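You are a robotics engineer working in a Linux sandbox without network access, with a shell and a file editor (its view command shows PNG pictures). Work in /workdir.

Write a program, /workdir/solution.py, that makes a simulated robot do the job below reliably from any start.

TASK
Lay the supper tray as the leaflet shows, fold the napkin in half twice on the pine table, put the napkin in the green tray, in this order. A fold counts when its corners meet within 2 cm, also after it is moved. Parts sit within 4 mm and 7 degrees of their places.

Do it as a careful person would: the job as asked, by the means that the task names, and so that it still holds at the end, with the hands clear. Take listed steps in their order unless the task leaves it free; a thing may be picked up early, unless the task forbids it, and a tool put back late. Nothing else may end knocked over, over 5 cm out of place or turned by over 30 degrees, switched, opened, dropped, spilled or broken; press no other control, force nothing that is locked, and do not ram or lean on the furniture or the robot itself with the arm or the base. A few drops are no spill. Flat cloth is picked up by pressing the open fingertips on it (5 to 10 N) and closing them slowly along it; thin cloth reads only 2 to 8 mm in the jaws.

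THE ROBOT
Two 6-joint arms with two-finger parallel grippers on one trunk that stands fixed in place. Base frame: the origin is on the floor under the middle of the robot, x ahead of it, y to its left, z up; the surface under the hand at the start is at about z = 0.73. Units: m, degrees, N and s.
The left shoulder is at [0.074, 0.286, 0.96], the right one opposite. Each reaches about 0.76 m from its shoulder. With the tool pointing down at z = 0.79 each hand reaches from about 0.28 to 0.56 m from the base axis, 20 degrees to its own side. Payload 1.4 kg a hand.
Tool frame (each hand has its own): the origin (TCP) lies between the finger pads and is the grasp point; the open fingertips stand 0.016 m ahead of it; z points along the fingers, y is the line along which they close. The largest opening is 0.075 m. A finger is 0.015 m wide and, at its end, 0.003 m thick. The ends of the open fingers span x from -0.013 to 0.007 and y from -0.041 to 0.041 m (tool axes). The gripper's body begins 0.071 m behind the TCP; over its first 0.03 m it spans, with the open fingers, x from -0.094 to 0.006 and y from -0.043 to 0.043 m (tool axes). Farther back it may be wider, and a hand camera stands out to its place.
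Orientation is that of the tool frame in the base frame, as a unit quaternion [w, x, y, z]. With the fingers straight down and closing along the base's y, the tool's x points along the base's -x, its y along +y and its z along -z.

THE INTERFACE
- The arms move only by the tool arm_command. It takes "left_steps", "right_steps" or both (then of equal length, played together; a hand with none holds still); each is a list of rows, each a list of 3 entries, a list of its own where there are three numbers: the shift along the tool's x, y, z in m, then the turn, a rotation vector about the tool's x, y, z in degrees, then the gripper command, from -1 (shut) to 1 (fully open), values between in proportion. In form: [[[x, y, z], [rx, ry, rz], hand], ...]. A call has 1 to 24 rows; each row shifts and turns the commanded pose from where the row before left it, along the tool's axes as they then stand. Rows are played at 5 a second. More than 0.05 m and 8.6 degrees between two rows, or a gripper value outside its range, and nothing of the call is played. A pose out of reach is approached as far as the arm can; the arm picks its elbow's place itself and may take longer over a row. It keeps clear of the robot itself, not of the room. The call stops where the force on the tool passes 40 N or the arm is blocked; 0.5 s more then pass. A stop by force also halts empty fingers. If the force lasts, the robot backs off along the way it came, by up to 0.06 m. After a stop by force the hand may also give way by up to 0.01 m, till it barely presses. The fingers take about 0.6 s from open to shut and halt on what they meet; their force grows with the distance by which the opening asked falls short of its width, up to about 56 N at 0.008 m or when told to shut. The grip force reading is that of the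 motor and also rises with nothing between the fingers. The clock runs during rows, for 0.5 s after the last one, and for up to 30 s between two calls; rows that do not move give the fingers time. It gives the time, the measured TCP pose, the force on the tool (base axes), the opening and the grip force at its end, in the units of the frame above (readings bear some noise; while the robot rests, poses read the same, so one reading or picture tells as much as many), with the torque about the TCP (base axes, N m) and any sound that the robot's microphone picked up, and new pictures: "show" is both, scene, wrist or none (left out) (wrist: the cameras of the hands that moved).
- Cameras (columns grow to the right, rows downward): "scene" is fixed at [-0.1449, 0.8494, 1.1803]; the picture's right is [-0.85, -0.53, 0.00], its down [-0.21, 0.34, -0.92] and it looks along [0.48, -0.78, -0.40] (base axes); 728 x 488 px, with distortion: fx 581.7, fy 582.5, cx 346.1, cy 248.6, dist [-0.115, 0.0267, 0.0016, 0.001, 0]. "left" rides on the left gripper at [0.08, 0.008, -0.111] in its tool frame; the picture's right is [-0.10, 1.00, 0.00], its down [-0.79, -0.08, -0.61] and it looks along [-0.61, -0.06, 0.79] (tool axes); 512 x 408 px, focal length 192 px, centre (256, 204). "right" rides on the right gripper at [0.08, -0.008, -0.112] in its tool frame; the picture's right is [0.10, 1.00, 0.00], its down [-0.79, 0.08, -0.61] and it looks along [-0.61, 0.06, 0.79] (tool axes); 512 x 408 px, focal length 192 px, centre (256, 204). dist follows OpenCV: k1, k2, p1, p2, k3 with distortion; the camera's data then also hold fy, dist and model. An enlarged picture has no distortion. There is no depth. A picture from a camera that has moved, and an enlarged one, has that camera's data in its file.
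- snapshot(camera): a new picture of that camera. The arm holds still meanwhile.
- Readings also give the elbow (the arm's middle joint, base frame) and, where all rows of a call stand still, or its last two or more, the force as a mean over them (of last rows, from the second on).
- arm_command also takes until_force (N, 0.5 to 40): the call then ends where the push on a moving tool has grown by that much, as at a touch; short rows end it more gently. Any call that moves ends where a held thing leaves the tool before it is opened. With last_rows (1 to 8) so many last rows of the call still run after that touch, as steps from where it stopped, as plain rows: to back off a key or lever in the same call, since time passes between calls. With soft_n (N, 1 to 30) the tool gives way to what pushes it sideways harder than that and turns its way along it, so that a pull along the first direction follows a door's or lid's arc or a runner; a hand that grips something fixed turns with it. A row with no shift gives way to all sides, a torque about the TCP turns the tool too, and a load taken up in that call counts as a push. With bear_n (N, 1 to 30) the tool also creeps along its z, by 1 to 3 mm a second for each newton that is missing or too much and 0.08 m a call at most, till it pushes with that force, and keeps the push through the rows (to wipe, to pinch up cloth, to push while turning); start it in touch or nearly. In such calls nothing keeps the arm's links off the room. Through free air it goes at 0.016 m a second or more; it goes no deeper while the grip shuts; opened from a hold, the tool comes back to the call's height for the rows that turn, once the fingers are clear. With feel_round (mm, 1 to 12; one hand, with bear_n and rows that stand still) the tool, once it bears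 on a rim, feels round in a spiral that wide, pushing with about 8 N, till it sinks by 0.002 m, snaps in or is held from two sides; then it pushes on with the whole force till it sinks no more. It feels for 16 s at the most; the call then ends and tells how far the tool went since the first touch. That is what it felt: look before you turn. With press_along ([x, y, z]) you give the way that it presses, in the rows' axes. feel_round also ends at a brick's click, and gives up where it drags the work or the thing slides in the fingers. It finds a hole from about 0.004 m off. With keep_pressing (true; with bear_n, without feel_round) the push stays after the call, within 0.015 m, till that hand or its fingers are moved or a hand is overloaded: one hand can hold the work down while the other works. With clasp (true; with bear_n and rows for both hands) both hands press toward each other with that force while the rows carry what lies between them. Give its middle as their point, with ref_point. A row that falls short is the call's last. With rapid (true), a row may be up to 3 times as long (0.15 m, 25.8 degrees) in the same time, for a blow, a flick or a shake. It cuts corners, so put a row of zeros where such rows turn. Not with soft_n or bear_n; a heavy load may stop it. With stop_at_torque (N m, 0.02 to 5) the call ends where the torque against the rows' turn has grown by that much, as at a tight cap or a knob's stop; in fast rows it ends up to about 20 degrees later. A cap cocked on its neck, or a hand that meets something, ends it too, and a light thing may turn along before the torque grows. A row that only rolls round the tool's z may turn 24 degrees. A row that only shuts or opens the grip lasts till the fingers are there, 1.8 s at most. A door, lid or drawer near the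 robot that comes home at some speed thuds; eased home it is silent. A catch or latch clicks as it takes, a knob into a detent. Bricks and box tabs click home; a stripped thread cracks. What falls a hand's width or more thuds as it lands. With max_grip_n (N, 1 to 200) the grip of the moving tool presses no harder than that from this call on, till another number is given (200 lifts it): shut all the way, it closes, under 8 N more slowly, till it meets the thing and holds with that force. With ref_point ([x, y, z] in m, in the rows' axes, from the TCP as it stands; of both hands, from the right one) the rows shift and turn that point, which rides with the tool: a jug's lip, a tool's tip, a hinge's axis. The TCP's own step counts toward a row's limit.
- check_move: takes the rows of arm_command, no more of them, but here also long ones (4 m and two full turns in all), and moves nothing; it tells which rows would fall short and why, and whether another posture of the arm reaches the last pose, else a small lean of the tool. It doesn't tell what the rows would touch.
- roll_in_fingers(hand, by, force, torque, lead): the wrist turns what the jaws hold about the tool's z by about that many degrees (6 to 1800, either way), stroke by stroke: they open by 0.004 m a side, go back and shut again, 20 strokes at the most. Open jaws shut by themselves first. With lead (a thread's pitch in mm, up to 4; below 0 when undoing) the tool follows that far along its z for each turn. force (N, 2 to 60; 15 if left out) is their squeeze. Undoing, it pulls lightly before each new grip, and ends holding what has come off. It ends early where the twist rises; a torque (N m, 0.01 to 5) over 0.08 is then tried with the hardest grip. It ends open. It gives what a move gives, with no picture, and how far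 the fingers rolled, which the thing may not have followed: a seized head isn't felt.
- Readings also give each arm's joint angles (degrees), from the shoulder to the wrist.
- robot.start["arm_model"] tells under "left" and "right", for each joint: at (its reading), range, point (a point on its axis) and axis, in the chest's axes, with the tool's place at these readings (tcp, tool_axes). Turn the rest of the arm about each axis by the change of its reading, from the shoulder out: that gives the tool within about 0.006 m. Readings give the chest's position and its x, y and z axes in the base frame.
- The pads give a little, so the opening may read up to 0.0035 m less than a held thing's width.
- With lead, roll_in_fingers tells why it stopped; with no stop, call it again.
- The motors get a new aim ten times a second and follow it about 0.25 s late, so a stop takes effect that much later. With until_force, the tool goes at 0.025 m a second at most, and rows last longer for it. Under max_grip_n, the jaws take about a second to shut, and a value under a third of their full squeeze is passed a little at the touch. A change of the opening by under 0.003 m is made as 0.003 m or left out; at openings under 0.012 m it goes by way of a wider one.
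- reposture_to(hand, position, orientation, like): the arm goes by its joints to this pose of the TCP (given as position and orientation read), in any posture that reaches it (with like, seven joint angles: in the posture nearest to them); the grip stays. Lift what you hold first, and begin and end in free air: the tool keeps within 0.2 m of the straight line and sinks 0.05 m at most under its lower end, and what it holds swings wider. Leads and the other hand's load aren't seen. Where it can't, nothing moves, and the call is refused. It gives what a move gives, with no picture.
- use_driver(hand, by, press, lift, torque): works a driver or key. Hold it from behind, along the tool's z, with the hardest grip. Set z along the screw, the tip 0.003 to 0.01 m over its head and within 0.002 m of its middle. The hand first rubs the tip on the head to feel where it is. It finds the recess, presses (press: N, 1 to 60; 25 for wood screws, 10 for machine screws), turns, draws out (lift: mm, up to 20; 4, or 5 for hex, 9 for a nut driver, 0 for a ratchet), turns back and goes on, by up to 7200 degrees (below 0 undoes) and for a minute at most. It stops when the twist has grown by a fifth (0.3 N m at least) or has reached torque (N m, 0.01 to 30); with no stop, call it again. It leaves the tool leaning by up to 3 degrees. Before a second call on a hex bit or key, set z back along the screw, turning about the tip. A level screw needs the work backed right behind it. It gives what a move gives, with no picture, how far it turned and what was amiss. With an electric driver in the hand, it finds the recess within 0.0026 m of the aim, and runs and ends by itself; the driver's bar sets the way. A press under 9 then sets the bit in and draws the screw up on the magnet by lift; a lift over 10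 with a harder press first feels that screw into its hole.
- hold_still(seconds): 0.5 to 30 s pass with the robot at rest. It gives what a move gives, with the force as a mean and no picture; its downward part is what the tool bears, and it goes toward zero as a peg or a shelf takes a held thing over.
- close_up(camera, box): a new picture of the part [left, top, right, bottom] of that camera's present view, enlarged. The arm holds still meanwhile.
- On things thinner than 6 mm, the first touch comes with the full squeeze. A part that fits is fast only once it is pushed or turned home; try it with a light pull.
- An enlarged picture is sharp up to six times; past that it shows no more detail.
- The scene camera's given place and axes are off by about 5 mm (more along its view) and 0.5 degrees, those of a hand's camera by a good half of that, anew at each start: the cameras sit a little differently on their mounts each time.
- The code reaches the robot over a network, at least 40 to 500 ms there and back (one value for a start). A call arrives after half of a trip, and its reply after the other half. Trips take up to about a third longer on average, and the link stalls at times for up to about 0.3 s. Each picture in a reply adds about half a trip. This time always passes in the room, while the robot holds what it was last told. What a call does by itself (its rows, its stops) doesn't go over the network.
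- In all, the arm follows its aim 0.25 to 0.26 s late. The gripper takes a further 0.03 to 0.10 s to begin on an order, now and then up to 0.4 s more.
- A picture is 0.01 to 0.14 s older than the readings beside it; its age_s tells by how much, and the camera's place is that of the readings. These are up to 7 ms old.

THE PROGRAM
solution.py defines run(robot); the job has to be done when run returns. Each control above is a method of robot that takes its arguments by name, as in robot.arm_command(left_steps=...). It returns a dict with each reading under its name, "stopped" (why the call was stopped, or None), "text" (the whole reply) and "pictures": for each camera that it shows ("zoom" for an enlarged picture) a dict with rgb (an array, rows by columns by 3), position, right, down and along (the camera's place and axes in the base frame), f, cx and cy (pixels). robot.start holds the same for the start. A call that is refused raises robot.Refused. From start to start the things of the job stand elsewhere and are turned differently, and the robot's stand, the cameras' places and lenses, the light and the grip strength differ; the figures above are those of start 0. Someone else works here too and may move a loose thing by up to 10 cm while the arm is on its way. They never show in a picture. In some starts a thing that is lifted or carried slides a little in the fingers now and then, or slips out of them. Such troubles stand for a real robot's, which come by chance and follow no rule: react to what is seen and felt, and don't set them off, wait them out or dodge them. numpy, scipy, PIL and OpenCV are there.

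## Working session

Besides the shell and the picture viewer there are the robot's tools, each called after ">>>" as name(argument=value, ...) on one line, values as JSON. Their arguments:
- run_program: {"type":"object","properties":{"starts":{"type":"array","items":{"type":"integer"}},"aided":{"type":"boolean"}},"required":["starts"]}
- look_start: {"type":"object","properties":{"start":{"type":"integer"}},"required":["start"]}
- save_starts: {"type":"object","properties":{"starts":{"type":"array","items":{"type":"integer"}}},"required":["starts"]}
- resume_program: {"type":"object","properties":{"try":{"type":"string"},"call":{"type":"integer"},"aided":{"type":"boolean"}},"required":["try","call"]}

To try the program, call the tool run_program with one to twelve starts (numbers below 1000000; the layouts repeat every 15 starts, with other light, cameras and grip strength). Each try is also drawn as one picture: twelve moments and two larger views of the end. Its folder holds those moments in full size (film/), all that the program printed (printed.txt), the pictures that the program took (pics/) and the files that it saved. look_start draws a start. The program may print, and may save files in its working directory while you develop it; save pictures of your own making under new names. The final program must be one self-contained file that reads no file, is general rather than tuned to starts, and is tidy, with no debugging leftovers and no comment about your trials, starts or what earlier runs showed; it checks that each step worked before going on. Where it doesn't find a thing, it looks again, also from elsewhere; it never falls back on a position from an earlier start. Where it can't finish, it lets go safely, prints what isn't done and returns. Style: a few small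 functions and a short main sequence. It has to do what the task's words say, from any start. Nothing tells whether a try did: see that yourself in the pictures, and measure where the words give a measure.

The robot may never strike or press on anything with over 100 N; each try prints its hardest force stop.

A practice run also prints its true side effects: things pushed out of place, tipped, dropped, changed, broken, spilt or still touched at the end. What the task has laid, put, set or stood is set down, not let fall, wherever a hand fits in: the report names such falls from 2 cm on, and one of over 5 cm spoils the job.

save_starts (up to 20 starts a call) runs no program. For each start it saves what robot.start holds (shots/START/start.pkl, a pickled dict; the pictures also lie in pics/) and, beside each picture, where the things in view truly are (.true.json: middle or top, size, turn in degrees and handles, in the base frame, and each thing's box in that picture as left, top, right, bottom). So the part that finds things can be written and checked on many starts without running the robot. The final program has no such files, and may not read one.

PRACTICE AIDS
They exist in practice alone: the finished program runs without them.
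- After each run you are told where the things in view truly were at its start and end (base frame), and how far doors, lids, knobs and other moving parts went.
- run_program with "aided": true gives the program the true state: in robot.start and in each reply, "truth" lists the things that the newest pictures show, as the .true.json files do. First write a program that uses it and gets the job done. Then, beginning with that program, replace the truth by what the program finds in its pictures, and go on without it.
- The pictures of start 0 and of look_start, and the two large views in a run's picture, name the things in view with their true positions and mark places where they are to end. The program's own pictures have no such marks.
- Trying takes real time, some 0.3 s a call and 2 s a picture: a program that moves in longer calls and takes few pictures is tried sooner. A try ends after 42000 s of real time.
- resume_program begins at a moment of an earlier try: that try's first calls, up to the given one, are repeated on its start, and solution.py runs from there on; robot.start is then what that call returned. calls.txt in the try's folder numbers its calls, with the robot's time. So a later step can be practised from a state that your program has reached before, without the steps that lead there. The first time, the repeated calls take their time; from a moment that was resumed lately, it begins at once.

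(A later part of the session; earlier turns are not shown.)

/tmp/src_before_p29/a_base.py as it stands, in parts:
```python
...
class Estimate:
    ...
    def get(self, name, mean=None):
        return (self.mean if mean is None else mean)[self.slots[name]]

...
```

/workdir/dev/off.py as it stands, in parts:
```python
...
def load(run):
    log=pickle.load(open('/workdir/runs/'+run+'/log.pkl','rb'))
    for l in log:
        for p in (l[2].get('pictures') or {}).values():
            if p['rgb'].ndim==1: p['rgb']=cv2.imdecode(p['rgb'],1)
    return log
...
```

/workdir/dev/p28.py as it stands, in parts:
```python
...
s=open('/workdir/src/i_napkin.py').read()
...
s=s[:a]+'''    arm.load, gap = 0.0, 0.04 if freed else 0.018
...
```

```bash
cd /workdir; grep -n "Trying\|stopped\|STOP\|Not done" runs/122_start670/out.txt runs/122_start652/out.txt | cut -c1-300; cat src/d_moving.py
```

```text
runs/122_start670/out.txt:272:#136 t=188.6  stopped in row 2 (right hand): the arm was blocked; the commanded pose is now the measured one r3 [ 0.424 -0.475  0.79 ] F[-0.7, 1.7, -0.4] o=51.9 g=26
runs/122_start670/out.txt:274:Trying the tea cup again: a move was stopped: stopped in row 2 (right hand): the arm was blocked; the commanded pose is now the measured one
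runs/122_start670/out.txt:306:Trying the tea cup again: the fingers did not get round the tea cup
runs/122_start670/out.txt:357:Not done: laying the tray, the first fold, the second fold, putting the napkin in the green tray (the tea cup was not found)
runs/122_start652/out.txt:85:#31 t=50.7  stopped in row 9 (right hand): the held thing left the tool; the commanded pose is now the measured one r12 [ 0.426 -0.208  0.821] F[3.0, 0.8, -0.2] o=0.0 g=4
runs/122_start652/out.txt:86:Trying the rice bowl again: a move was stopped: stopped in row 9 (right hand): the held thing left the tool; the commanded pose is now the measured one
runs/122_start652/out.txt:216:Trying the tea cup again: the tea cup is no longer there
# ---------------------------------------------------------------- moving

PLAY = np.radians(0.45)    # how far a joint at rest may lag behind its command


def row(begin, end, opening):
    step = np.linalg.inv(begin) @ end
    return [step[:3, 3].tolist(), np.degrees(turn_of(step[:3, :3])).tolist(),
            float(np.clip(2 * opening / WIDE - 1, -1, 1))]


def allowed(arm, path, opening):
    """Whether the arm can pass through these poses, with a little to spare toward the robot's body."""
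    if min(map(arm.room, path)) < 1:
        return False
    readings = [arm.aim] + [arm.reading_for(shifted(target, (-0.005, 0, 0))) for target in path]
    steps = [row(a, b, opening) for a, b in zip(readings, readings[1:])]
    return "fall short" not in arm.robot.check_move(**{arm.hand + "_steps": steps})["text"]


def play(rows, show="none", **options):
    """Send each arm's rows of (reading, opening); the reply to the last call."""
    count = max(map(len, rows.values()))
    for first in range(0, count, 24):
        steps, before = {}, {arm: (arm.aim, arm.asked) for arm in rows}
        for arm, own in rows.items():
            for reading, arm.asked in own[first:first + 24]:
                reading = arm.drawn_in(reading)
                steps.setdefault(arm.hand + "_steps", []).append(row(arm.aim, reading, arm.asked))
                arm.aim = reading
        try:
            reply = arm.robot.arm_command(**steps, show=show if first + 24 >= count else "none", **options)
        except arm.robot.Refused as refusal:
            for arm in rows:
                arm.aim, arm.asked = before[arm]
            raise Failed(f"a move was refused: {refusal}") from None
        reply["stopped"] = reply["stopped"] or next((key for key in reply if "out of reach" in key), None)
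        for arm in rows:
            arm.read(reply)
            jacobian = arm.chain.forward(arm.joints)[1]
            lag = np.clip(np.linalg.pinv(jacobian) @ difference(arm.reading, arm.aim), -PLAY, PLAY)
            if reply["stopped"]:
                arm.aim, arm.load = arm.reading, 0.0
            elif not arm.load:
                arm.aim = advanced(arm.reading, jacobian @ lag)
        if reply["stopped"]:
            break
    return reply


def move(paths, step=0.03, opening=None, **options):
    """Lead each arm through its poses, the arms in step with each other; the opening is for the last leg."""
    rows, stations = {arm: [(arm.aim, None)] for arm in paths}, list(zip(*paths.values()))
    for targets in stations:
        for arm, target in zip(paths, targets):
            arm.check_reach(target)
        legs = {arm: (rows[arm][-1][0], difference(rows[arm][-1][0], arm.reading_for(target)))
                for arm, target in zip(paths, targets)}
        count = 1 + int(max(max(np.linalg.norm(way[:3]) / step, np.linalg.norm(way[3:]) / 0.14)
                            for _, way in legs.values()))
        for arm, (begin, way) in legs.items():
            jaws = opening if opening is not None and targets is stations[-1] else arm.asked
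            rows[arm] += [(advanced(begin, way * (i + 1) / count), jaws) for i in range(count)]
    settling = 3 if "show" in options else 0    # a picture is older than its readings
    reply = play({arm: own[1:] + settling * own[-1:] for arm, own in rows.items()}, **options)
    if reply["stopped"] and "until_force" not in options:
        raise Failed(f"a move was stopped: {reply['stopped']}")
    return reply


def grip(arms, opening, count=1, **options):
    return play({arm: [(arm.aim, value) for value in np.linspace(arm.asked, opening, count + 1)[1:]]
                 for arm in arms}, **options)


def holding(arm):
    return arm.asked < 0.001 < arm.opening


def steer(targets):
    """A short move, reckoned from where the hands have got to, which makes up for the joints' friction."""
    errors = {arm: difference(arm.tool(), target) for arm, target in targets.items()}
    count = 1 + int(max(np.linalg.norm(error * [1, 1, 1, 0.1, 0.1, 0.1]) for error in errors.values()) / 0.007)
    reply = play({arm: [(advanced(arm.aim, error * (i + 1) / count), arm.asked) for i in range(count)]
                  for arm, error in errors.items()})
    TRACE("steer", *[np.round(difference(t, a.tool())[:3] * 1e3, 1) for a, t in targets.items()])  # DEV
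    if reply["stopped"]:
        raise Failed(f"a move was stopped: {reply['stopped']}")


def glance(arm, around=None):
    """A new picture from this hand: all of its view, or enlarged to just hold the points."""
    if around is None:
        return View(arm, arm.robot.snapshot(camera=arm.hand)["pictures"][arm.hand])
    lens = arm.robot.start["pictures"][arm.hand]
    size = np.array(lens["rgb"].shape[1::-1])
    local = apply(np.linalg.inv(arm.tool() @ arm.camera_in_tool()), around)
    pixels = lens["f"] * local[:, :2] / np.maximum(local[:, 2:], 1e-3) + [lens["cx"], lens["cy"]]
    low = np.clip(pixels.min(axis=0), 0, size - 64)
    box = np.r_[low, np.clip(pixels.max(axis=0), low + 64, size)]
    return View(arm, arm.robot.close_up(camera=arm.hand, box=[int(v) for v in box])["pictures"]["zoom"])
```

```bash
cd /workdir; cat src/a_base.py; cat src/k_main.py
```

```text
"""Lay the supper tray, fold the napkin twice and put it in the green tray.

The arms' readings are several degrees off, so each picture of a known thing
also refines a model of each arm's errors. All poses are 4 x 4 matrices in the
base frame, and are true poses unless they are called readings.
"""
import contextlib
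import functools
import itertools
from collections import namedtuple

import cv2
import numpy as np
from scipy import ndimage, signal
from scipy.spatial.transform import Rotation

TABLE = 0.73
HANDS = ("left", "right")
WIDE = 0.075    # largest opening of the jaws
TIP = 0.016     # how far the fingertips stand ahead of the TCP
STRETCHED = np.radians(25)    # with less bend in its elbow an arm no longer follows well
AHEAD, LEFT, UP = np.eye(3)


class Failed(Exception):
    """A step of the job could not be done."""


# ---------------------------------------------------------------- geometry

def unit(v):
    return v / np.maximum(np.linalg.norm(v, axis=-1, keepdims=True), 1e-12)


def turn(rotvec):
    return cv2.Rodrigues(np.array(rotvec, float))[0]


def turn_of(rotation):
    return Rotation.from_matrix(rotation).as_rotvec()


def pose(position=(0, 0, 0), rotation=np.eye(3)):
    result = np.eye(4)
    result[:3, :3], result[:3, 3] = rotation, position
    return result


def flat_pose(x, y, z=TABLE, yaw=0.0):
    return pose((x, y, z), turn(UP * np.radians(yaw)))


def yaw_of(direction):
    return np.degrees(np.arctan2(direction[1], direction[0]))


def level(frame):
    return flat_pose(*frame[:3, 3], yaw_of(frame[:3, 0]))


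def lean_of(frame):
    return np.degrees(np.arccos(np.clip(frame[2, 2], -1, 1)))


def apply(frame, points):
    return np.asarray(points) @ frame[:3, :3].T + frame[:3, 3]


def shifted(frame, by):
    return pose(frame[:3, 3] + by, frame[:3, :3])


def difference(a, b):
    """The shift and the turn, in base axes, that lead from pose a to pose b."""
    return np.r_[b[:3, 3] - a[:3, 3], turn_of(b[:3, :3] @ a[:3, :3].T)]


def advanced(frame, by):
    return pose(frame[:3, 3] + by[:3], turn(by[3:]) @ frame[:3, :3])


def pointing(yaw, tilt=0.0, roll=0.0):
    """Tool axes with the fingers leaning from straight down: by tilt toward yaw, by roll to the left of it."""
    return Rotation.from_euler("ZXY", [yaw, roll, 180 - tilt], degrees=True).as_matrix()


def tips_at(point, rotation):
    return pose(point - TIP * rotation[:, 2], rotation)


def finger_at(point, rotation, side, opening):
    """The tool's pose when the tip of the finger on that side is at the point."""
    return tips_at(point - rotation[:, 1] * np.sign(rotation[:, 1] @ side) * opening / 2, rotation)


def leaned(rotation, toward, degrees):
    return turn(np.cross(toward, UP) * np.radians(degrees)) @ rotation


def circle(radius, count=48):
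    angles = np.linspace(0, 2 * np.pi, count, endpoint=False)
    return radius * np.c_[np.cos(angles), np.sin(angles), np.zeros(count)]


class Chain:
    """Kinematics of one arm; joint angles are in radians."""

    def __init__(self, model, chest):
        self.used = [j for j, axis in enumerate(model["axis"]) if any(axis)]
        self.axes = unit(np.array(model["axis"])[self.used])
        self.points = np.array(model["point"])[self.used] + chest
        self.home = np.radians(model["at"])[self.used]
        self.limits = np.radians(model["range"])[self.used]
        self.tool = pose(model["tcp"] + chest, turn(turn_of(np.transpose(model["tool_axes"]))))

    def forward(self, joints):
        """The tool's pose and its Jacobian."""
        frame, axes, points = np.eye(4), [], []
        for axis, point, angle in zip(self.axes, self.points, joints - self.home):
            axes.append(frame[:3, :3] @ axis)
            points.append(apply(frame, point))
            rotation = turn(axis * angle)
            frame = frame @ pose(point - rotation @ point, rotation)
        frame = frame @ self.tool
        return frame, np.c_[np.cross(axes, frame[:3, 3] - points), axes].T

    def inverse(self, target, joints):
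        """Joint angles that come nearest to the target, and the distance left over."""
        for _ in range(25):
            frame, jacobian = self.forward(joints)
            error = difference(frame, target)
            if np.abs(error).max() < 2e-5:
                break
            step = jacobian.T @ np.linalg.solve(jacobian @ jacobian.T + 1e-5 * np.eye(6), error)
            joints = joints + step * min(1.0, 0.5 / np.abs(step).max())
            joints[2] = max(joints[2], STRETCHED - 0.15)
        return joints, np.linalg.norm(error)


class Estimate:
    """A Kalman filter over named groups of unknowns."""

    def __init__(self):
        self.mean, self.cov, self.slots = np.zeros(0), np.zeros((0, 0)), {}

    def reset(self, name, mean, sigma):
        if name not in self.slots:
            self.slots[name] = len(self.mean) + np.arange(len(sigma))
            self.mean = np.pad(self.mean, (0, len(sigma)))
            self.cov = np.pad(self.cov, (0, len(sigma)))
        self.fade(name, 0.0, sigma)
        self.mean[self.slots[name]] = mean

    def fade(self, name, kept, sigma):
        """Keep only a share of a group, and add new uncertainty to it."""
        slot = self.slots[name]
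        self.mean[slot] *= kept
        self.cov[slot] *= kept
        self.cov[:, slot] *= kept
        self.cov[slot, slot] += np.square(sigma)

    def get(self, name, mean=None):
        return (self.mean if mean is None else mean)[self.slots[name]]

    def put(self, name, frame, sigma):
        self.reset(name, np.r_[frame[:3, 3], turn_of(frame[:3, :3])], sigma)

    def where(self, name, mean=None):
        values = self.get(name, mean)
        return pose(values[:3], turn(values[3:]))

    def solve(self, residuals, names, mean, outlier):
        """A robust Gauss-Newton step from mean; the result is not yet taken over."""
        errors = residuals(mean)
        jacobian = np.zeros((len(errors), len(mean)))
        for i in np.concatenate([self.slots[name] for name in names]):
            nudged = mean.copy()
            nudged[i] += 1e-6
            jacobian[:, i] = (residuals(nudged) - errors) / 1e-6
        prior, step = np.linalg.inv(self.cov), np.zeros(len(mean))
        for scale in outlier * np.array([4, 2, 1, 1, 1]):
            weighted = jacobian.T / (1 + ((errors + jacobian @ step) / scale) ** 2) ** 2
            cov = np.linalg.inv(prior + weighted @ jacobian)
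            step = cov @ (prior @ (self.mean - mean) - weighted @ errors)
        return mean + step, (cov + cov.T) / 2

    def update(self, residuals, names, outlier):
        self.mean, self.cov = self.solve(residuals, names, self.mean, outlier)


# ---------------------------------------------------------------- the job

def leave_cloth(arms):
    """Open the fingers and raise the hands that are near the table."""
    rows = {}
    for arm in arms:
        if tip(arm)[2] < CLEAR:
            arm.load, eased = 0.0, advanced(arm.aim, difference(arm.aim, arm.reading) / 2)
            rows[arm] = [(eased, arm.asked)] + [(shifted(arm.reading, height * UP), max(arm.asked, 0.02))
                                                for height in (0.003, 0.006, 0.02, 0.04, 0.06)]
    if rows:
        play(rows)


def attempt(step, arms):
    """Do a step with the napkin, and try again if it fails."""
    for tries_left in reversed(range(4)):
        try:
            return step(arms)
        except Failed as trouble:
            leave_cloth(arms)
            if not tries_left:
                raise
            print(f"Trying again: {trouble}")


def lay_tray(arms):
    left, right = arms
    move({left: [lookout(0.33, 0.4, 0.93, 0)]})
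    search(right, list(VESSELS))
    for name in VESSELS:
        lay(right, name, seen=True)
    travel(right, shifted(right.tool(), HOVER * UP), WIDE)
    expect_napkin(arms, sum(left.estimate.get(name)[:3] for name in TRAYS) / 2 + 0.12 * AHEAD)
    attempt(spread_napkin, arms)    # it may cover a chopstick
    move({left: [shifted(left.tool(), 0.05 * LEFT), lookout(0.33, 0.4, 0.93, 0)]})
    for name in STICKS:
        lay(right, name)
    for tries in range(6):
        square_sticks(right, seen=tries > 0)
        wrong = misplaced(right, min(0.0034 + 0.0002 * tries, 0.004))
        TRACE("final", right)  # DEV
        if not wrong:
            return
        for name in wrong:
            if tries % 3 == 2 or not in_place(right.estimate, name, 0.0034, across=0.5):
                # Close up, a chopstick is seen at a slant, so part of its offset along its length would come again.
                along = offset_of(right.estimate, name)[1, 3]
                lay(right, name, True, np.clip(-0.6 * along, -0.0025, 0.0025) * (name in STICKS and abs(along) < 0.008))
    raise Failed(f"the {wrong[0]} is not in its place")


def run(robot):
    estimate = Estimate()
    arms = [Arm(robot, hand, estimate) for hand in HANDS]
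    TRACE("arms", arms)  # DEV
    undone = ["laying the tray", "the first fold", "the second fold", "putting the napkin in the green tray"]
    try:
        survey(arms)
        lay_tray(arms)
        for step in (fold_across, fold_along, put_away):
            undone.pop(0)
            attempt(step, arms)
    except (Failed, robot.Refused) as trouble:
        print(f"Not done: {', '.join(undone)} ({trouble})")
        TRACE("why")  # DEV
        for arm in arms:
            with contextlib.suppress(robot.Refused):
                let_go(arm)
```

```bash
cd /workdir; sed -n 245,360p runs/122_start670/out.txt | cut -c1-220; ls runs/122_start670 runs/122_start670/film
```

```text
   steer [-0.7 -0.7 -0.5]
#122 snapshot {'camera': 'right'}
   ERR tea cup est-true [-0.3 -0.3 -0.2] true-place [-0.   1.   2.3] tilt 6.8 8 yaw 0.7 7.0
#123 t=174.1 {'max_grip_n': 30}  r4 [ 0.414 -0.473  0.779] F[-1.5, 0.8, -0.6] o=51.9 g=26
   way 0.026 0.5 0.0 0.011
#125 t=176.3   r4 [ 0.412 -0.473  0.799] F[1.8, -0.9, -1.3] o=51.9 g=26
#126 t=177.7   r2 [ 0.417 -0.474  0.816] F[-3.1, 1.4, -0.6] o=51.9 g=26
#127 snapshot {'camera': 'right'}
   fit r tray 61 61 61 0.1 arm [ 0.5 -0.1 -1.2] [ 0.  -0.1  0.1] at [ 0.3882 -0.3817  0.73  ] [-0.  -0.   0.2]
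#128 close_up {'camera': 'right', 'box': [181, 119, 317, 248]}
   fit r tea cup 71 70 68 0.18 arm [-0.3 -0.2  0.1] [ 0.  -0.1 -0. ] at [ 0.4209 -0.4753  0.7718] [-3.3  3.1  0.3]
   ERR tea cup est-true [ 0.   0.  -0.6] true-place [ 4.   2.  37.3] tilt 4.5 6 yaw 0.0 8.0
#129 t=180.4   r3 [ 0.42  -0.472  0.803] F[0.7, 0.8, 0.0] o=51.9 g=26
   steer [6.  4.5 4. ]
#130 t=181.6   r2 [ 0.421 -0.474  0.797] F[0.7, 1.1, 0.9] o=51.9 g=26
   steer [6.7 3.3 3.5]
#131 snapshot {'camera': 'right'}
   fit r tray 87 83 82 0.11 arm [ 0.3  0.3 -0.2] [ 0.  -0.1 -0. ] at [ 0.3881 -0.3818  0.73  ] [-0.  -0.   0.2]
#132 close_up {'camera': 'right', 'box': [186, 116, 326, 248]}
   fit r tea cup 70 70 67 0.18 arm [0. 0. 0.] [ 0. -0.  0.] at [ 0.4271 -0.4727  0.7536] [-1.3 -0.7  1.3]
   ERR tea cup est-true [ 0.3 -0.4 -0.7] true-place [ 8.   4.  19.3] tilt 1.4 1 yaw 1.1 10.0
#133 t=184.2   r2 [ 0.422 -0.473  0.796] F[0.4, 1.2, 0.5] o=51.9 g=26
   steer [8.8 4.4 6.5]
#134 t=185.8   r3 [ 0.423 -0.475  0.792] F[1.6, 1.7, 0.8] o=51.9 g=26
   steer [9.8 2.6 7.7]
#135 t=187.3   r3 [ 0.423 -0.475  0.792] F[-0.3, 3.6, 1.4] o=51.9 g=25
   steer [ 9.1  2.4 10.8]
#136 t=188.6  stopped in row 2 (right hand): the arm was blocked; the commanded pose is now the measured one r3 [ 0.424 -0.475  0.79 ] F[-0.7, 1.7, -0.4] o=51.9 g=26
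   steer [10.5  2.7 11.7]
Trying the tea cup again: a move was stopped: stopped in row 2 (right hand): the arm was blocked; the commanded pose is now the measured one
#137 t=193.5 {'bear_n': 3}  r20 [ 0.422 -0.474  0.783] F[-0.2, -1.4, 3.3] o=51.9 g=26
#138 t=198.4 {'bear_n': 3}  r20 [ 0.422 -0.474  0.783] F[-0.2, 0.4, 3.7] o=51.9 g=26
#139 t=203.3 {'bear_n': 3}  r20 [ 0.423 -0.474  0.783] F[-1.1, 0.5, 3.1] o=51.9 g=26
#140 t=204.8   r2 [ 0.423 -0.474  0.782] F[0.0, 0.4, 0.9] o=64.0 g=0
#141 t=206.9   r6 [ 0.416 -0.471  0.826] F[1.0, 0.7, 0.1] o=64.0 g=0
   way 0 0.5 0.0 0.009
#143 t=210.5   r11 [ 0.392 -0.399  0.925] F[-0.5, 0.1, 0.1] o=74.9 g=0
#144 snapshot {'camera': 'right'}
   fit r tray 89 86 82 0.11 arm [-0.1 -0.5 -0. ] [-0.1  0.  -0.1] at [ 0.3881 -0.3818  0.73  ] [-0.  -0.   0.2]
   spot tea cup 0.7 0.13 [ 0.42  -0.482]
#145 close_up {'camera': 'right', 'box': [171, 82, 239, 158]}
   fit r tea cup 76 76 76 0.17 arm [ 0.2 -0.2 -0.2] [ 0.  0. -0.] at [ 0.4273 -0.475   0.7376] [  2.2 -11.7  -0. ]
   off tea cup [8.9 0.7 2.5] 11.9
#146 t=213.1   r2 [ 0.392 -0.4    0.925] F[0.9, -0.2, 0.5] o=74.9 g=0
   plan tea cup 1.67 tilt 10 spins -90 -90
   way 0 0.5 0.0 0.012
#150 t=218.2   r12 [ 0.425 -0.472  0.836] F[-0.6, -0.9, 0.5] o=74.9 g=0
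#151 snapshot {'camera': 'right'}
   fit r tray 63 63 63 0.1 arm [-0.3  1.1 -1. ] [ 0.1 -0.   0.1] at [ 0.388  -0.3819  0.73  ] [-0.  -0.   0.2]
#152 close_up {'camera': 'right', 'box': [202, 92, 305, 198]}
   fit r tea cup 77 77 77 0.12 arm [ 0.1 -0.  -0.1] [ 0.  0. -0.] at [ 0.4257 -0.4746  0.7386] [  2.  -11.4  -0.2]
#153 t=221.1   r4 [ 0.421 -0.473  0.811] F[-0.6, -0.1, 0.4] o=74.9 g=0
   steer [ 0.2 -1.3 -1. ]
#154 close_up {'camera': 'right', 'box': [198, 102, 314, 217]}
   fit r tea cup 75 75 73 0.09 arm [ 0. -0. -0.] [-0.  0. -0.] at [ 0.4267 -0.4739  0.7389] [  2.2 -12.1  -0.4]
#155 t=223.1   r3 [ 0.418 -0.47   0.802] F[-2.4, 1.6, 5.3] o=74.9 g=0
   steer [-4.2  1.   7.3]
#156 t=224.7   r3 [ 0.424 -0.473  0.776] F[-1.6, 1.1, 0.8] o=74.9 g=0
   steer [ 1.8 -2.7 -7.2]
#157 snapshot {'camera': 'right'}
   ERR tea cup est-true [20.3  1.8 -2. ] true-place [-18.   -1.    5.3] tilt 12.3 46 yaw -0.9 21.0
Trying the tea cup again: the fingers did not get round the tea cup
#158 t=227.3   r6 [ 0.423 -0.472  0.829] F[-2.0, 0.7, -0.2] o=74.9 g=0
   way 0 0.5 0.0 0.012
#160 t=231.0   r11 [ 0.39  -0.397  0.923] F[-1.6, 0.8, -0.7] o=74.9 g=0
#161 snapshot {'camera': 'right'}
   fit r tray 71 67 67 0.11 arm [-0.8 -0.5  0. ] [-0.1 -0.  -0.2] at [ 0.3881 -0.3819  0.73  ] [-0.  -0.   0.2]
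   spot tea cup 0.66 0.44 [ 0.394 -0.462]
#162 close_up {'camera': 'right', 'box': [172, 61, 245, 146]}
   fit r tea cup 76 27 24 0.22 arm [-0. -0. -0.] [ 0.  0. -0.] at [ 0.3944 -0.4605  0.7301] [-1.2 -0.1 -0. ]
   fit r tea cup 76 27 24 0.24 arm [-0. -0. -0.] [ 0.  0. -0.] at [ 0.3945 -0.4604  0.7301] [-1.2 -0.2 -0. ]
   way 0 0.5 0.0 0.012
#164 t=234.7   r5 [ 0.501 -0.366  0.919] F[-3.2, 1.0, -1.1] o=74.9 g=0
#165 snapshot {'camera': 'right'}
   fit r tray 45 44 42 0.11 arm [-0.3 -0.4 -0.2] [-0.  0. -0.] at [ 0.388  -0.3819  0.73  ] [-0.  -0.   0.2]
   spot tea cup 0.29 0.67 [ 0.598 -0.064]
   way 0 0.5 0.0 0.012
#167 t=237.7   r5 [ 0.591 -0.366  0.909] F[-0.3, -1.0, 0.6] o=74.9 g=0
#168 snapshot {'camera': 'right'}
   spot tea cup 0.21 0.2 [ 0.606 -0.124]
   way 0 0.5 0.0 0.012
#170 t=242.2   r13 [ 0.367 -0.125  0.926] F[-0.5, -0.3, 0.6] o=74.9 g=0
#171 snapshot {'camera': 'right'}
   fit r tray 20 20 20 0.1 arm [ 0.6 -0.3  0.4] [-0.1 -0.1  0. ] at [ 0.388  -0.3819  0.73  ] [-0.   0.   0.2]
   fit r green tray 23 23 23 0.1 arm [-0.3 -0.6  1.2] [ 0.2 -0.  -0. ] at [0.4124 0.2035 0.73  ] [-0.   0.  -2.3]
   spot tea cup 0.27 0.54 [0.594 0.022]
   way 0 0.5 0.0 0.012
#173 t=245.2   r5 [ 0.356 -0.033  0.924] F[-2.3, -1.9, -0.1] o=74.9 g=0
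#174 snapshot {'camera': 'right'}
   fit r green tray 35 34 34 0.01 arm [ 0.1 -0.   0. ] [ 0. -0. -0.] at [0.4123 0.2035 0.73  ] [-0.   0.  -2.3]
   spot tea cup 0.11 0.18 [0.524 0.076]
   way 0 0.5 0.0 0.012
#176 t=249.4   r11 [ 0.531 -0.236  0.92 ] F[-2.3, -1.2, -0.6] o=74.9 g=0
#177 snapshot {'camera': 'right'}
   spot tea cup 0.29 0.43 [0.618 0.   ]
   way 0 0.5 0.0 0.012
#179 t=252.9   r7 [ 0.367 -0.233  0.926] F[0.5, -0.2, 0.6] o=74.9 g=0
#180 snapshot {'camera': 'right'}
   fit r tray 87 86 86 0.11 arm [-0.2 -0.2  0.6] [-0.2 -0.1 -0. ] at [ 0.3881 -0.3819  0.73  ] [-0.  -0.   0.2]
   fit r green tray 42 40 40 0.1 arm [-0.1 -0.5  0.7] [ 0.2 -0.1 -0. ] at [0.4123 0.2034 0.73  ] [-0.   0.  -2.3]
   spot tea cup 0.53 0.59 [ 0.394 -0.45 ]
#181 close_up {'camera': 'right', 'box': [0, 11, 120, 112]}
   fit r tea cup 74 20 17 0.41 arm [ 0.  0. -0.] [ 0.  0. -0.] at [ 0.3957 -0.4551  0.732 ] [-3.4 -5.8  0. ]
   fit r tea cup 75 16 16 0.27 arm [ 0.  0. -0.] [ 0.  0. -0.] at [ 0.3947 -0.4555  0.7309] [-3.2 -3.8  0. ]
   way 0 0.5 0.0 0.012
#183 t=257.0   r7 [ 0.367 -0.368  0.927] F[-1.0, 0.1, 0.1] o=74.9 g=0
#184 snapshot {'camera': 'right'}
   fit r tray 124 115 115 0.11 arm [-0.7  0.6 -0.6] [ 0.  -0.1  0.1] at [ 0.3881 -0.3819  0.73  ] [-0.   0.   0.2]
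   spot tea cup 0.63 0.42 [ 0.392 -0.468]
#185 close_up {'camera': 'right', 'box': [155, 93, 223, 165]}
   fit r tea cup 75 27 25 0.27 arm [ 0. -0. -0.] [ 0. -0.  0.] at [ 0.391  -0.4678  0.7301] [-2.4  1.8  0. ]
   fit r tea cup 75 27 26 0.44 arm [ 0. -0. -0.] [ 0. -0.  0.] at [ 0.3909 -0.4675  0.7301] [-2.4  1.6 -0. ]
Not done: laying the tray, the first fold, the second fold, putting the napkin in the green tray (the tea cup was not found)
Traceback (most recent call last):
  File "solution.py", line 1959, in run
    lay_tray(arms)
runs/122_start670:
calls.txt
film
film.png
log.pkl
out.txt
pics
printed.txt
solution.py

runs/122_start670/film:
00_0s.png
01_16s.png
02_33s.png
03_52s.png
04_72s.png
05_90s.png
06_109s.png
07_128s.png
08_154s.png
09_184s.png
10_223s.png
11_258s.png
```

```bash
cd /workdir; sed -n 170,250p runs/122_start670/out.txt | cut -c1-220; grep -n "^12[0-9]\|^13[0-6]" runs/122_start670/calls.txt | cut -c1-200
```

```text
   steer [-0.2  1.1 -5.2]
#77 snapshot {'camera': 'right'}
   fit r tray 94 90 90 0.11 arm [-0.2  0.2 -0.6] [0.2 0.1 0.1] at [ 0.3881 -0.3815  0.73  ] [-0.  -0.   0.2]
#78 close_up {'camera': 'right', 'box': [202, 98, 313, 192]}
   fit r relish dish 38 38 38 0.05 arm [ 0. -0.  0.] [ 0. -0.  0.] at [ 0.4169 -0.3979  0.7347] [0.2 0.4 0.2]
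   off relish dish [-1.3  1.6 -0.3] 0.4
   off tea cup [237.8  23.3  -4.9] 0.3
#79 t=121.4   r2 [ 0.412 -0.4    0.797] F[-0.9, 0.8, -0.5] o=74.9 g=0
   plan tea cup 2.33 tilt 40 spins -15 -15
   way 0 0.5 0.0 0.012
#83 t=127.3   r13 [ 0.656 -0.451  0.822] F[0.7, -0.1, 1.6] o=74.9 g=0
#84 snapshot {'camera': 'right'}
#85 close_up {'camera': 'right', 'box': [202, 29, 320, 165]}
   fit r tea cup 75 75 75 0.09 arm [-0.1  0.  -0.6] [0.  0.1 0. ] at [ 0.6555 -0.4526  0.7302] [-0.  -0.3  0. ]
#86 t=130.1   r4 [ 0.655 -0.453  0.797] F[0.7, -0.1, 0.3] o=74.9 g=0
   steer [ 0.4  0.8 -0.8]
#87 close_up {'camera': 'right', 'box': [197, 64, 320, 192]}
   fit r tea cup 75 75 75 0.18 arm [0.  0.  0.1] [-0.  0.  0.] at [ 0.6549 -0.4551  0.7302] [ 0.  -0.1  0. ]
#88 t=132.2   r3 [ 0.654 -0.457  0.78 ] F[-0.1, -0.5, -1.2] o=74.9 g=0
   steer [-0.1 -0.3  0.5]
#89 t=133.5   r2 [ 0.654 -0.457  0.766] F[1.1, 0.7, -0.1] o=74.9 g=0
   steer [-0.4 -0.9 -1.1]
#90 snapshot {'camera': 'right'}
   ERR tea cup est-true [-0.5 -2.6 -0.1] true-place [237.   22.   -4.7] tilt 0.1 0 yaw -0.2 7.0
#91 t=136.7 {'max_grip_n': 30}  r4 [ 0.654 -0.456  0.763] F[-0.6, 0.2, 0.9] o=51.9 g=29
   way 0.026 0.5 0.0 0.012
#93 t=138.9   r4 [ 0.647 -0.454  0.773] F[1.8, 0.6, -1.0] o=51.9 g=28
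#94 t=142.2   r12 [ 0.416 -0.47   0.804] F[0.7, -0.3, -1.9] o=51.9 g=29
#95 snapshot {'camera': 'right'}
   fit r tray 96 90 89 0.2 arm [ 2.5  3.1 -0.4] [-0.   0.1 -0.1] at [ 0.388  -0.3816  0.73  ] [-0.  -0.   0.2]
#96 close_up {'camera': 'right', 'box': [192, 112, 321, 227]}
   fit r tea cup 88 81 81 0.17 arm [ 0.5 -0.1 -0.1] [-0. -0.  0.] at [ 0.4173 -0.4697  0.7707] [0.3 1.1 0.2]
   ERR tea cup est-true [-1.  -0.3 -0.6] true-place [-0.   6.  36.3] tilt 1.1 1 yaw -0.1 7.0
#97 t=144.9   r3 [ 0.418 -0.476  0.792] F[0.0, -0.1, -0.8] o=51.9 g=28
   steer [ 0.9 -1.4  4.8]
#98 t=146.2   r2 [ 0.417 -0.475  0.782] F[-0.3, -0.4, 0.3] o=51.9 g=28
   steer [-0.1 -0.3  0.3]
#99 snapshot {'camera': 'right'}
   fit r tray 84 80 75 0.19 arm [0.7 0.4 0.2] [-0.1  0.1 -0.1] at [ 0.3883 -0.3817  0.73  ] [-0.  -0.   0.2]
#100 close_up {'camera': 'right', 'box': [191, 111, 322, 227]}
   fit r tea cup 87 82 81 0.19 arm [-0. -0.  0.] [-0. -0. -0.] at [ 0.42   -0.4757  0.7506] [-0.2 -0.2  0.3]
   ERR tea cup est-true [ 0.2 -0.  -0.7] true-place [ 1.   0.  16.3] tilt 0.3 1 yaw 0.1 7.0
#101 t=148.5   r1 [ 0.415 -0.474  0.778] F[0.7, 1.2, -0.4] o=51.9 g=28
   steer [-0.6  0.7 -0.2]
#102 t=149.6   r1 [ 0.415 -0.475  0.772] F[-1.4, -0.4, -0.7] o=51.9 g=28
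   steer [-1.1  0.2 -1.9]
#103 t=150.7   r1 [ 0.418 -0.476  0.772] F[-0.7, 0.4, 0.4] o=51.9 g=28
   steer [ 1.6 -1.6  2. ]
#104 t=151.8   r1 [ 0.418 -0.475  0.772] F[-3.2, 1.6, 4.5] o=51.9 g=28
   steer [ 2.3 -0.5  4.8]
#105 snapshot {'camera': 'right'}
   ERR tea cup est-true [-0.8  2.  10.3] true-place [ 2.  -2.   5.3] tilt 0.3 1 yaw 0.1 7.0
#106 t=153.8   r2 [ 0.418 -0.476  0.772] F[0.0, 0.5, 0.1] o=65.9 g=0
#107 t=156.3   r8 [ 0.417 -0.474  0.814] F[0.7, -0.3, 0.4] o=65.9 g=0
   steer [-1.6  1.  -7.5]
#108 snapshot {'camera': 'right'}
   fit r tray 54 54 52 0.26 arm [ 0.7 -0.3 -0.5] [-0.1  0.1  0. ] at [ 0.3882 -0.3818  0.73  ] [-0.  -0.   0.2]
#109 close_up {'camera': 'right', 'box': [200, 43, 323, 178]}
   fit r tea cup 75 75 73 0.09 arm [-0.  0. -0.] [ 0.  0. -0.] at [ 0.4231 -0.4777  0.7367] [-5.1 -5.9  0.2]
   off tea cup [ 4.5 -2.1  1.7] 7.8
#110 t=159.0   r2 [ 0.417 -0.474  0.815] F[0.0, 0.1, -0.4] o=74.9 g=0
   plan tea cup 1.73 tilt 10 spins -90 -90
   way 0 0.5 0.02 0.012
#115 t=164.7   r13 [ 0.418 -0.472  0.832] F[-2.4, 0.9, 0.4] o=74.9 g=0
#116 snapshot {'camera': 'right'}
   fit r tray 61 61 61 0.09 arm [-0.9  1.1 -1.4] [ 0.1 -0.   0.1] at [ 0.3882 -0.3817  0.73  ] [-0.  -0.   0.2]
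#117 close_up {'camera': 'right', 'box': [205, 96, 308, 202]}
   fit r tea cup 77 77 77 0.09 arm [ 0.1 -0.  -0. ] [0. 0. 0.] at [ 0.4211 -0.4769  0.7377] [-4.1 -5.5  0.5]
#118 t=167.5   r4 [ 0.416 -0.474  0.812] F[0.2, 0.5, 0.3] o=74.9 g=0
   steer [-0.5 -0.2  0.3]
#119 close_up {'camera': 'right', 'box': [200, 103, 314, 217]}
   fit r tea cup 77 77 75 0.1 arm [ 0. -0. -0.] [0. 0. 0.] at [ 0.421  -0.477   0.7373] [-4.1 -5.4  0.7]
#120 t=169.7   r3 [ 0.416 -0.476  0.793] F[1.2, -0.8, -0.3] o=74.9 g=0
   steer [ 0.3 -1.7 -0.1]
#121 t=170.9   r2 [ 0.415 -0.474  0.781] F[0.0, -0.7, -0.1] o=74.9 g=0
   steer [-0.7 -0.7 -0.5]
#122 snapshot {'camera': 'right'}
   ERR tea cup est-true [-0.3 -0.3 -0.2] true-place [-0.   1.   2.3] tilt 6.8 8 yaw 0.7 7.0
#123 t=174.1 {'max_grip_n': 30}  r4 [ 0.414 -0.473  0.779] F[-1.5, 0.8, -0.6] o=51.9 g=26
   way 0.026 0.5 0.0 0.011
#125 t=176.3   r4 [ 0.412 -0.473  0.799] F[1.8, -0.9, -1.3] o=51.9 g=26
120:120 169.7 s arm_command
121:121 170.9 s arm_command
122:122 171.4 s snapshot
123:123 174.1 s arm_command
124:124 174.6 s check_move
125:125 176.3 s arm_command
126:126 177.7 s arm_command
127:127 178.0 s snapshot
128:128 178.6 s close_up
129:129 180.4 s arm_command
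130:130 181.6 s arm_command
131:131 182.2 s snapshot
132:132 182.7 s close_up
133:133 184.2 s arm_command
134:134 185.8 s arm_command
135:135 187.3 s arm_command
136:136 188.6 s arm_command
```

View /workdir/runs/122_start670/film/09_184s.png

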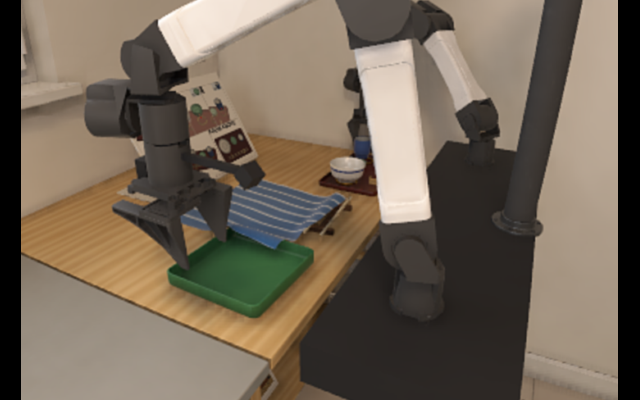

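```bash
cd /workdir/dev; cat > t150.py <<'E'
import pickle,sys,numpy as np
L=pickle.load(open('../runs/122_start670/log.pkl','rb'))
print(type(L), len(L))
e=L[0] if isinstance(L,list) else None
print(type(e), e.keys() if hasattr(e,'keys') else [type(x) for x in e])
E
python3 t150.py; sed -n 1,60p ../src/c_seeing.py; grep -n "def room" -A22 ../src/*.py | cut -c1-200
```

```text
<class 'list'> 186
<class 'tuple'> [<class 'str'>, <class 'dict'>, <class 'dict'>, <class 'NoneType'>]
# ---------------------------------------------------------------- seeing

class Arm:
    """One arm with the estimate of its errors."""

    # Joint offsets, shift of the base, shift of the tool, shift and turn of the camera.
    SIGMA = np.r_[np.radians([0.5, 1, 1, 4, 3, 4]), [0.02] * 3, [0.006] * 3, [0.003] * 3, [0.005] * 3]
    # What those leave unexplained; it changes as the joints move.
    SLACK = np.array([0.0012] * 3 + [0.004] * 3)

    def __init__(self, robot, hand, estimate):
        start = robot.start
        self.robot, self.hand, self.estimate, self.slack = robot, hand, estimate, hand + " slack"
        self.chain = Chain(start["arm_model"][hand], np.array(start["chest position"]))
        self.joints, self.side = self.chain.home, 1 if hand == "left" else -1
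        estimate.reset(hand, 0.0, self.SIGMA)
        estimate.reset(self.slack, 0.0, self.SLACK)
        self.read(start)
        self.aim, self.asked, self.load = self.reading, self.opening, 0.0
        self.mount = np.linalg.inv(self.reading) @ camera_reading(start["pictures"][hand])
        self.gains = colour_gains(start["pictures"][hand]["rgb"])
        self.anchor()

    def anchor(self):
        """Take in that the fingertips lie within some millimetres of their reading."""
        def residuals(mean):
            return (self.tool(mean=mean) - self.reading)[:3, 3] / 0.007
        self.estimate.update(residuals, [self.hand], 9)

    def read(self, reply):
        w, x, y, z = reply[self.hand + "_orientation"]
        self.opening = reply[self.hand + "_opening"]
        self.force = np.array(reply.get(self.hand + "_mean force", reply[self.hand + "_force"]))
        self.follow(pose(reply[self.hand + "_position"], Rotation.from_quat([x, y, z, w]).as_matrix()))

    def follow(self, reading):
        joints = self.chain.inverse(reading, self.joints)[0]
        kept = np.exp(-np.linalg.norm(joints - self.joints))
        self.estimate.fade(self.slack, kept, self.SLACK * np.sqrt(1 - kept ** 2))
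        self.reading, self.joints = reading, joints

    def tool(self, joints=None, mean=None):
        errors, slack = self.estimate.get(self.hand, mean), self.estimate.get(self.slack, mean)
        frame = self.chain.forward((self.joints if joints is None else joints) + errors[:6])[0]
        return pose(apply(frame, errors[9:12]) + errors[6:9] + slack[:3], turn(slack[3:]) @ frame[:3, :3])

    def camera_in_tool(self, mean=None):
        errors = self.estimate.get(self.hand, mean)
        return pose(self.mount[:3, 3] + errors[12:15], turn(errors[15:]) @ self.mount[:3, :3])

    def joints_for(self, target):
        """The joint readings at which the tool truly has this pose, and the distance left over."""
        errors, slack = self.estimate.get(self.hand), self.estimate.get(self.slack)
        rotation = turn(-slack[3:]) @ target[:3, :3]
        position = target[:3, 3] - slack[:3] - errors[6:9] - rotation @ errors[9:12]
        joints, miss = self.chain.inverse(pose(position, rotation), self.chain.home)
        return joints - errors[:6], miss

    def reading_for(self, target):
        joints = self.joints_for(target)[0]
../src/c_seeing.py:69:    def room(self, target):
../src/c_seeing.py-70-        """Degrees left to the nearest joint limit, or to a stretched elbow; below 0 out of reach."""
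../src/c_seeing.py-71-        joints, miss = self.joints_for(target)
../src/c_seeing.py-72-        if miss > 1e-3:
../src/c_seeing.py-73-            return -90.0
../src/c_seeing.py-74-        low, high = self.chain.limits.T
../src/c_seeing.py-75-        return np.degrees(min(*(joints - low), *(high - joints), 2 * (self.bend(joints) - STRETCHED)))
../src/c_seeing.py-76-
../src/c_seeing.py-77-    def nearer(self, target, by):
../src/c_seeing.py-78-        return shifted(target, by * unit((self.chain.points[0] - target[:3, 3]) * (1, 1, 0)))
../src/c_seeing.py-79-
../src/c_seeing.py-80-    def check_reach(self, target):
../src/c_seeing.py-81-        if self.room(target) < 0 and self.room(self.nearer(target, 0.012)) < 0:
../src/c_seeing.py-82-            raise Failed("a pose is out of reach")
../src/c_seeing.py-83-
../src/c_seeing.py-84-    def drawn_in(self, reading):
../src/c_seeing.py-85-        """This reading, or one nearer to the shoulder if it would stretch the elbow."""
../src/c_seeing.py-86-        for _ in range(20):
../src/c_seeing.py-87-            if self.bend(self.chain.inverse(reading, self.joints)[0]) > STRETCHED - 0.02:
../src/c_seeing.py-88-                break
../src/c_seeing.py-89-            reading = self.nearer(reading, 0.004)
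../src/c_seeing.py-90-        return reading
../src/c_seeing.py-91-
```

```bash
cd /workdir/dev; cat > t150.py <<'E'
import pickle,sys,numpy as np
L=pickle.load(open('../runs/122_start670/log.pkl','rb'))
print(L[0][2].keys() if L[0][2] else None)
for i in list(range(110,141))+list(range(150,158)):
    n,a,r,_=L[i]
    if n=='arm_command':
        print(i,r.get('right_joint angles'),r.get('right_elbow'),r.get('right_force'), r.get('right_wrist_torque'),[np.round(s[0],4).tolist()+np.round(s[1],1).tolist() for s in a.get('right_steps',[])][:1], len(a.get('right_steps',[])))
    elif n=='check_move': print(i, r['text'][:200])
print(L[136][2]['text'])
am=L[0][2].get('arm_model')
if am: print(am['right']['range'])
E
python3 t150.py
```

```text
dict_keys(['stopped', 'text', 't', 'left_position', 'left_orientation', 'left_force', 'left_wrist_torque', 'left_opening', 'left_grip_force', 'left_joint angles', 'left_elbow', 'right_position', 'right_orientation', 'right_force', 'right_wrist_torque', 'right_opening', 'right_grip_force', 'right_joint angles', 'right_elbow', 'chest position', 'chest axes', 'truth', 'pictures', 'arm_model'])
110 [-28.6, 19.8, 0.0, 127.7, -3.3, 81.1, -11.2] [0.1558, -0.352, 1.208] [0.0, 0.1, -0.4] [0.01, -0.03, -0.01] [[0.0, 0.0, 0.0, -0.0, 0.0, 0.0]] 2
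111 every row is in reach
112 every row is in reach
113 every row is in reach
114 every row is in reach
115 [-27.7, 36.8, 0.0, 89.0, 52.8, 98.3, 60.8] [0.2179, -0.3829, 1.1711] [-2.4, 0.9, 0.4] [0.04, -0.01, 0.03] [[-0.0072, 0.0011, -0.0113, -0.2, 0.5, -0.1]] 13
118 [-28.0, 38.7, 0.0, 90.8, 49.3, 98.6, 61.0] [0.2239, -0.3868, 1.166] [0.2, 0.5, 0.3] [-0.03, 0.0, 0.01] [[0.0006, -0.0001, 0.0053, 0.1, -0.1, 0.2]] 4
120 [-28.0, 40.4, 0.0, 92.6, 45.4, 98.9, 61.7] [0.2293, -0.3899, 1.1611] [1.2, -0.8, -0.3] [0.04, 0.04, -0.01] [[0.0009, 0.0004, 0.0062, -0.0, -0.1, 0.1]] 3
121 [-27.9, 41.8, 0.0, 93.4, 43.5, 98.9, 61.3] [0.2329, -0.3919, 1.1571] [0.0, -0.7, -0.1] [0.02, 0.01, -0.01] [[0.0017, 0.0002, 0.0058, 0.0, 0.1, -0.4]] 2
123 [-27.8, 42.0, 0.0, 93.6, 43.5, 99.1, 61.2] [0.234, -0.392, 1.1559] [-1.5, 0.8, -0.6] [-0.01, -0.01, 0.01] [[0.0, 0.0, 0.0, 0.0, 0.0, 0.0]] 4
124 every row is in reach
125 [-27.9, 39.8, 0.0, 92.2, 47.6, 99.1, 61.2] [0.2272, -0.3879, 1.1629] [1.8, -0.9, -1.3] [-0.01, 0.0, -0.01] [[-0.0009, -0.0004, -0.0066, 0.0, -0.0, -0.0]] 4
126 [-28.1, 45.1, 0.0, 79.6, 61.1, 98.2, 61.4] [0.243, -0.3971, 1.1461] [-3.1, 1.4, -0.6] [-0.03, -0.01, -0.01] [[-0.0016, 0.0013, -0.0064, 2.7, 2.1, -0.3]] 2
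129 [-29.2, 45.0, 0.0, 83.0, 55.8, 94.3, 59.2] [0.2402, -0.401, 1.1469] [0.7, 0.8, 0.0] [-0.03, 0.01, -0.02] [[-0.0005, -0.0007, 0.0058, -1.0, 1.1, -0.1]] 3
130 [-29.4, 44.8, 0.0, 84.6, 53.2, 93.9, 58.9] [0.2402, -0.401, 1.1469] [0.7, 1.1, 0.9] [0.0, 0.02, -0.03] [[-0.0021, -0.0026, 0.0048, 0.1, 0.2, 0.5]] 2
133 [-29.5, 44.8, 0.0, 85.0, 52.5, 93.2, 58.5] [0.239, -0.4011, 1.1469] [0.4, 1.2, 0.5] [-0.02, -0.02, 0.01] [[-0.0018, -0.0038, 0.0042, 0.3, 0.7, 0.5]] 2
134 [-29.7, 44.7, 0.0, 85.8, 50.9, 93.2, 58.5] [0.2389, -0.4019, 1.1481] [1.6, 1.7, 0.8] [-0.03, -0.06, -0.01] [[-0.0013, -0.0027, 0.0037, 0.4, 0.3, 0.4]] 3
135 [-29.7, 44.8, 0.0, 85.9, 50.7, 93.2, 58.7] [0.239, -0.4018, 1.1471] [-0.3, 3.6, 1.4] [-0.03, -0.1, 0.03] [[-0.0007, -0.003, 0.0041, 0.7, 0.4, 0.4]] 3
136 [-29.3, 45.2, 0.0, 85.6, 50.7, 93.8, 58.5] [0.241, -0.402, 1.146] [-0.7, 1.7, -0.4] [-0.05, -0.04, 0.01] [[-0.0006, -0.0027, 0.0048, 0.7, 0.4, 0.3]] 3
137 [-29.4, 45.6, 0.0, 86.4, 49.5, 93.8, 58.5] [0.2419, -0.4018, 1.1452] [-0.2, -1.4, 3.3] [0.07, 0.05, -0.01] [[-0.0, 0.0, 0.0, 0.0, -0.0, -0.0]] 20
138 [-29.4, 45.6, 0.0, 86.4, 49.5, 93.8, 58.5] [0.2419, -0.4018, 1.1452] [-0.2, 0.4, 3.7] [0.07, 0.07, -0.02] [[0.0, 0.0, 0.0, -0.0, -0.0, -0.0]] 20
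139 [-29.4, 45.6, 0.0, 86.4, 49.5, 93.8, 58.5] [0.2419, -0.4018, 1.1452] [-1.1, 0.5, 3.1] [0.08, 0.04, 0.02] [[0.0, 0.0, 0.0, -0.0, -0.0, -0.0]] 20
140 [-29.4, 45.6, 0.0, 86.7, 48.8, 93.7, 58.5] [0.2419, -0.4031, 1.1451] [0.0, 0.4, 0.9] [0.01, 0.01, -0.01] [[0.0, 0.0, 0.0, -0.0, -0.0, -0.0]] 2
150 [-27.3, 36.9, 0.0, 87.7, 53.3, 98.5, 62.9] [0.219, -0.3821, 1.171] [-0.6, -0.9, 0.5] [-0.01, 0.0, 0.01] [[-0.0017, -0.0028, 0.0005, 0.2, -0.4, 0.6]] 12
153 [-27.4, 39.4, 0.0, 89.6, 49.9, 98.8, 62.9] [0.227, -0.386, 1.1639] [-0.6, -0.1, 0.4] [0.03, 0.0, 0.01] [[0.0009, -0.0006, 0.006, 0.3, 0.0, 0.0]] 4
155 [-27.2, 40.2, 0.0, 90.7, 48.9, 99.1, 63.0] [0.2291, -0.3869, 1.1621] [-2.4, 1.6, 5.3] [0.0, 0.1, -0.01] [[0.0013, 0.0005, 0.0055, 0.0, -0.0, 0.1]] 3
156 [-27.3, 43.7, 0.0, 91.2, 44.2, 99.1, 63.7] [0.2401, -0.3929, 1.1511] [-1.6, 1.1, 0.8] [0.02, 0.06, 0.0] [[0.0006, 0.0019, 0.0063, -0.2, -0.1, 0.2]] 3
t: 188.6
left_position: [0.3308, 0.387, 0.9237]
left_orientation: [-0.014, -0.008, 1.0, -0.018]
left_force: [-0.9, 0.3, -0.6]
left_wrist_torque: [-0.04, 0.01, -0.01]
left_opening: 0.0749
left_grip_force: 0.0
left_joint angles: [-16.4, 15.1, 0.0, 100.7, 66.4, 88.5, -15.5]
left_elbow: [0.1449, 0.3251, 1.2152]
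right_position: [0.424, -0.4746, 0.7895]
right_orientation: [-0.004, 0.693, 0.72, -0.036]
right_force: [-0.7, 1.7, -0.4]
right_wrist_torque: [-0.05, -0.04, 0.01]
right_opening: 0.0519
right_grip_force: 26.1
right_joint angles: [-29.3, 45.2, 0.0, 85.6, 50.7, 93.8, 58.5]
right_elbow: [0.241, -0.402, 1.146]
right joints allow a turn about the tool's z of: [50.0, -180.0]
the right forearm leant on something, up to 27 N
chest position: [-0.0, 0.0, 0.9598]
chest axes: [[1.0, -0.0001, 0.0], [0.0001, 1.0, -0.0001], [0.0, 0.0001, 1.0]]
stops so far: 1
stopped in row 2 (right hand): the arm was blocked; the commanded pose is now the measured one
[[-148.0, 173.0], [-88.0, 118.0], [0.0, 0.0], [2.0, 175.0], [-88.0, 88.0], [2.0, 178.0], [-118.0, 118.0]]
```

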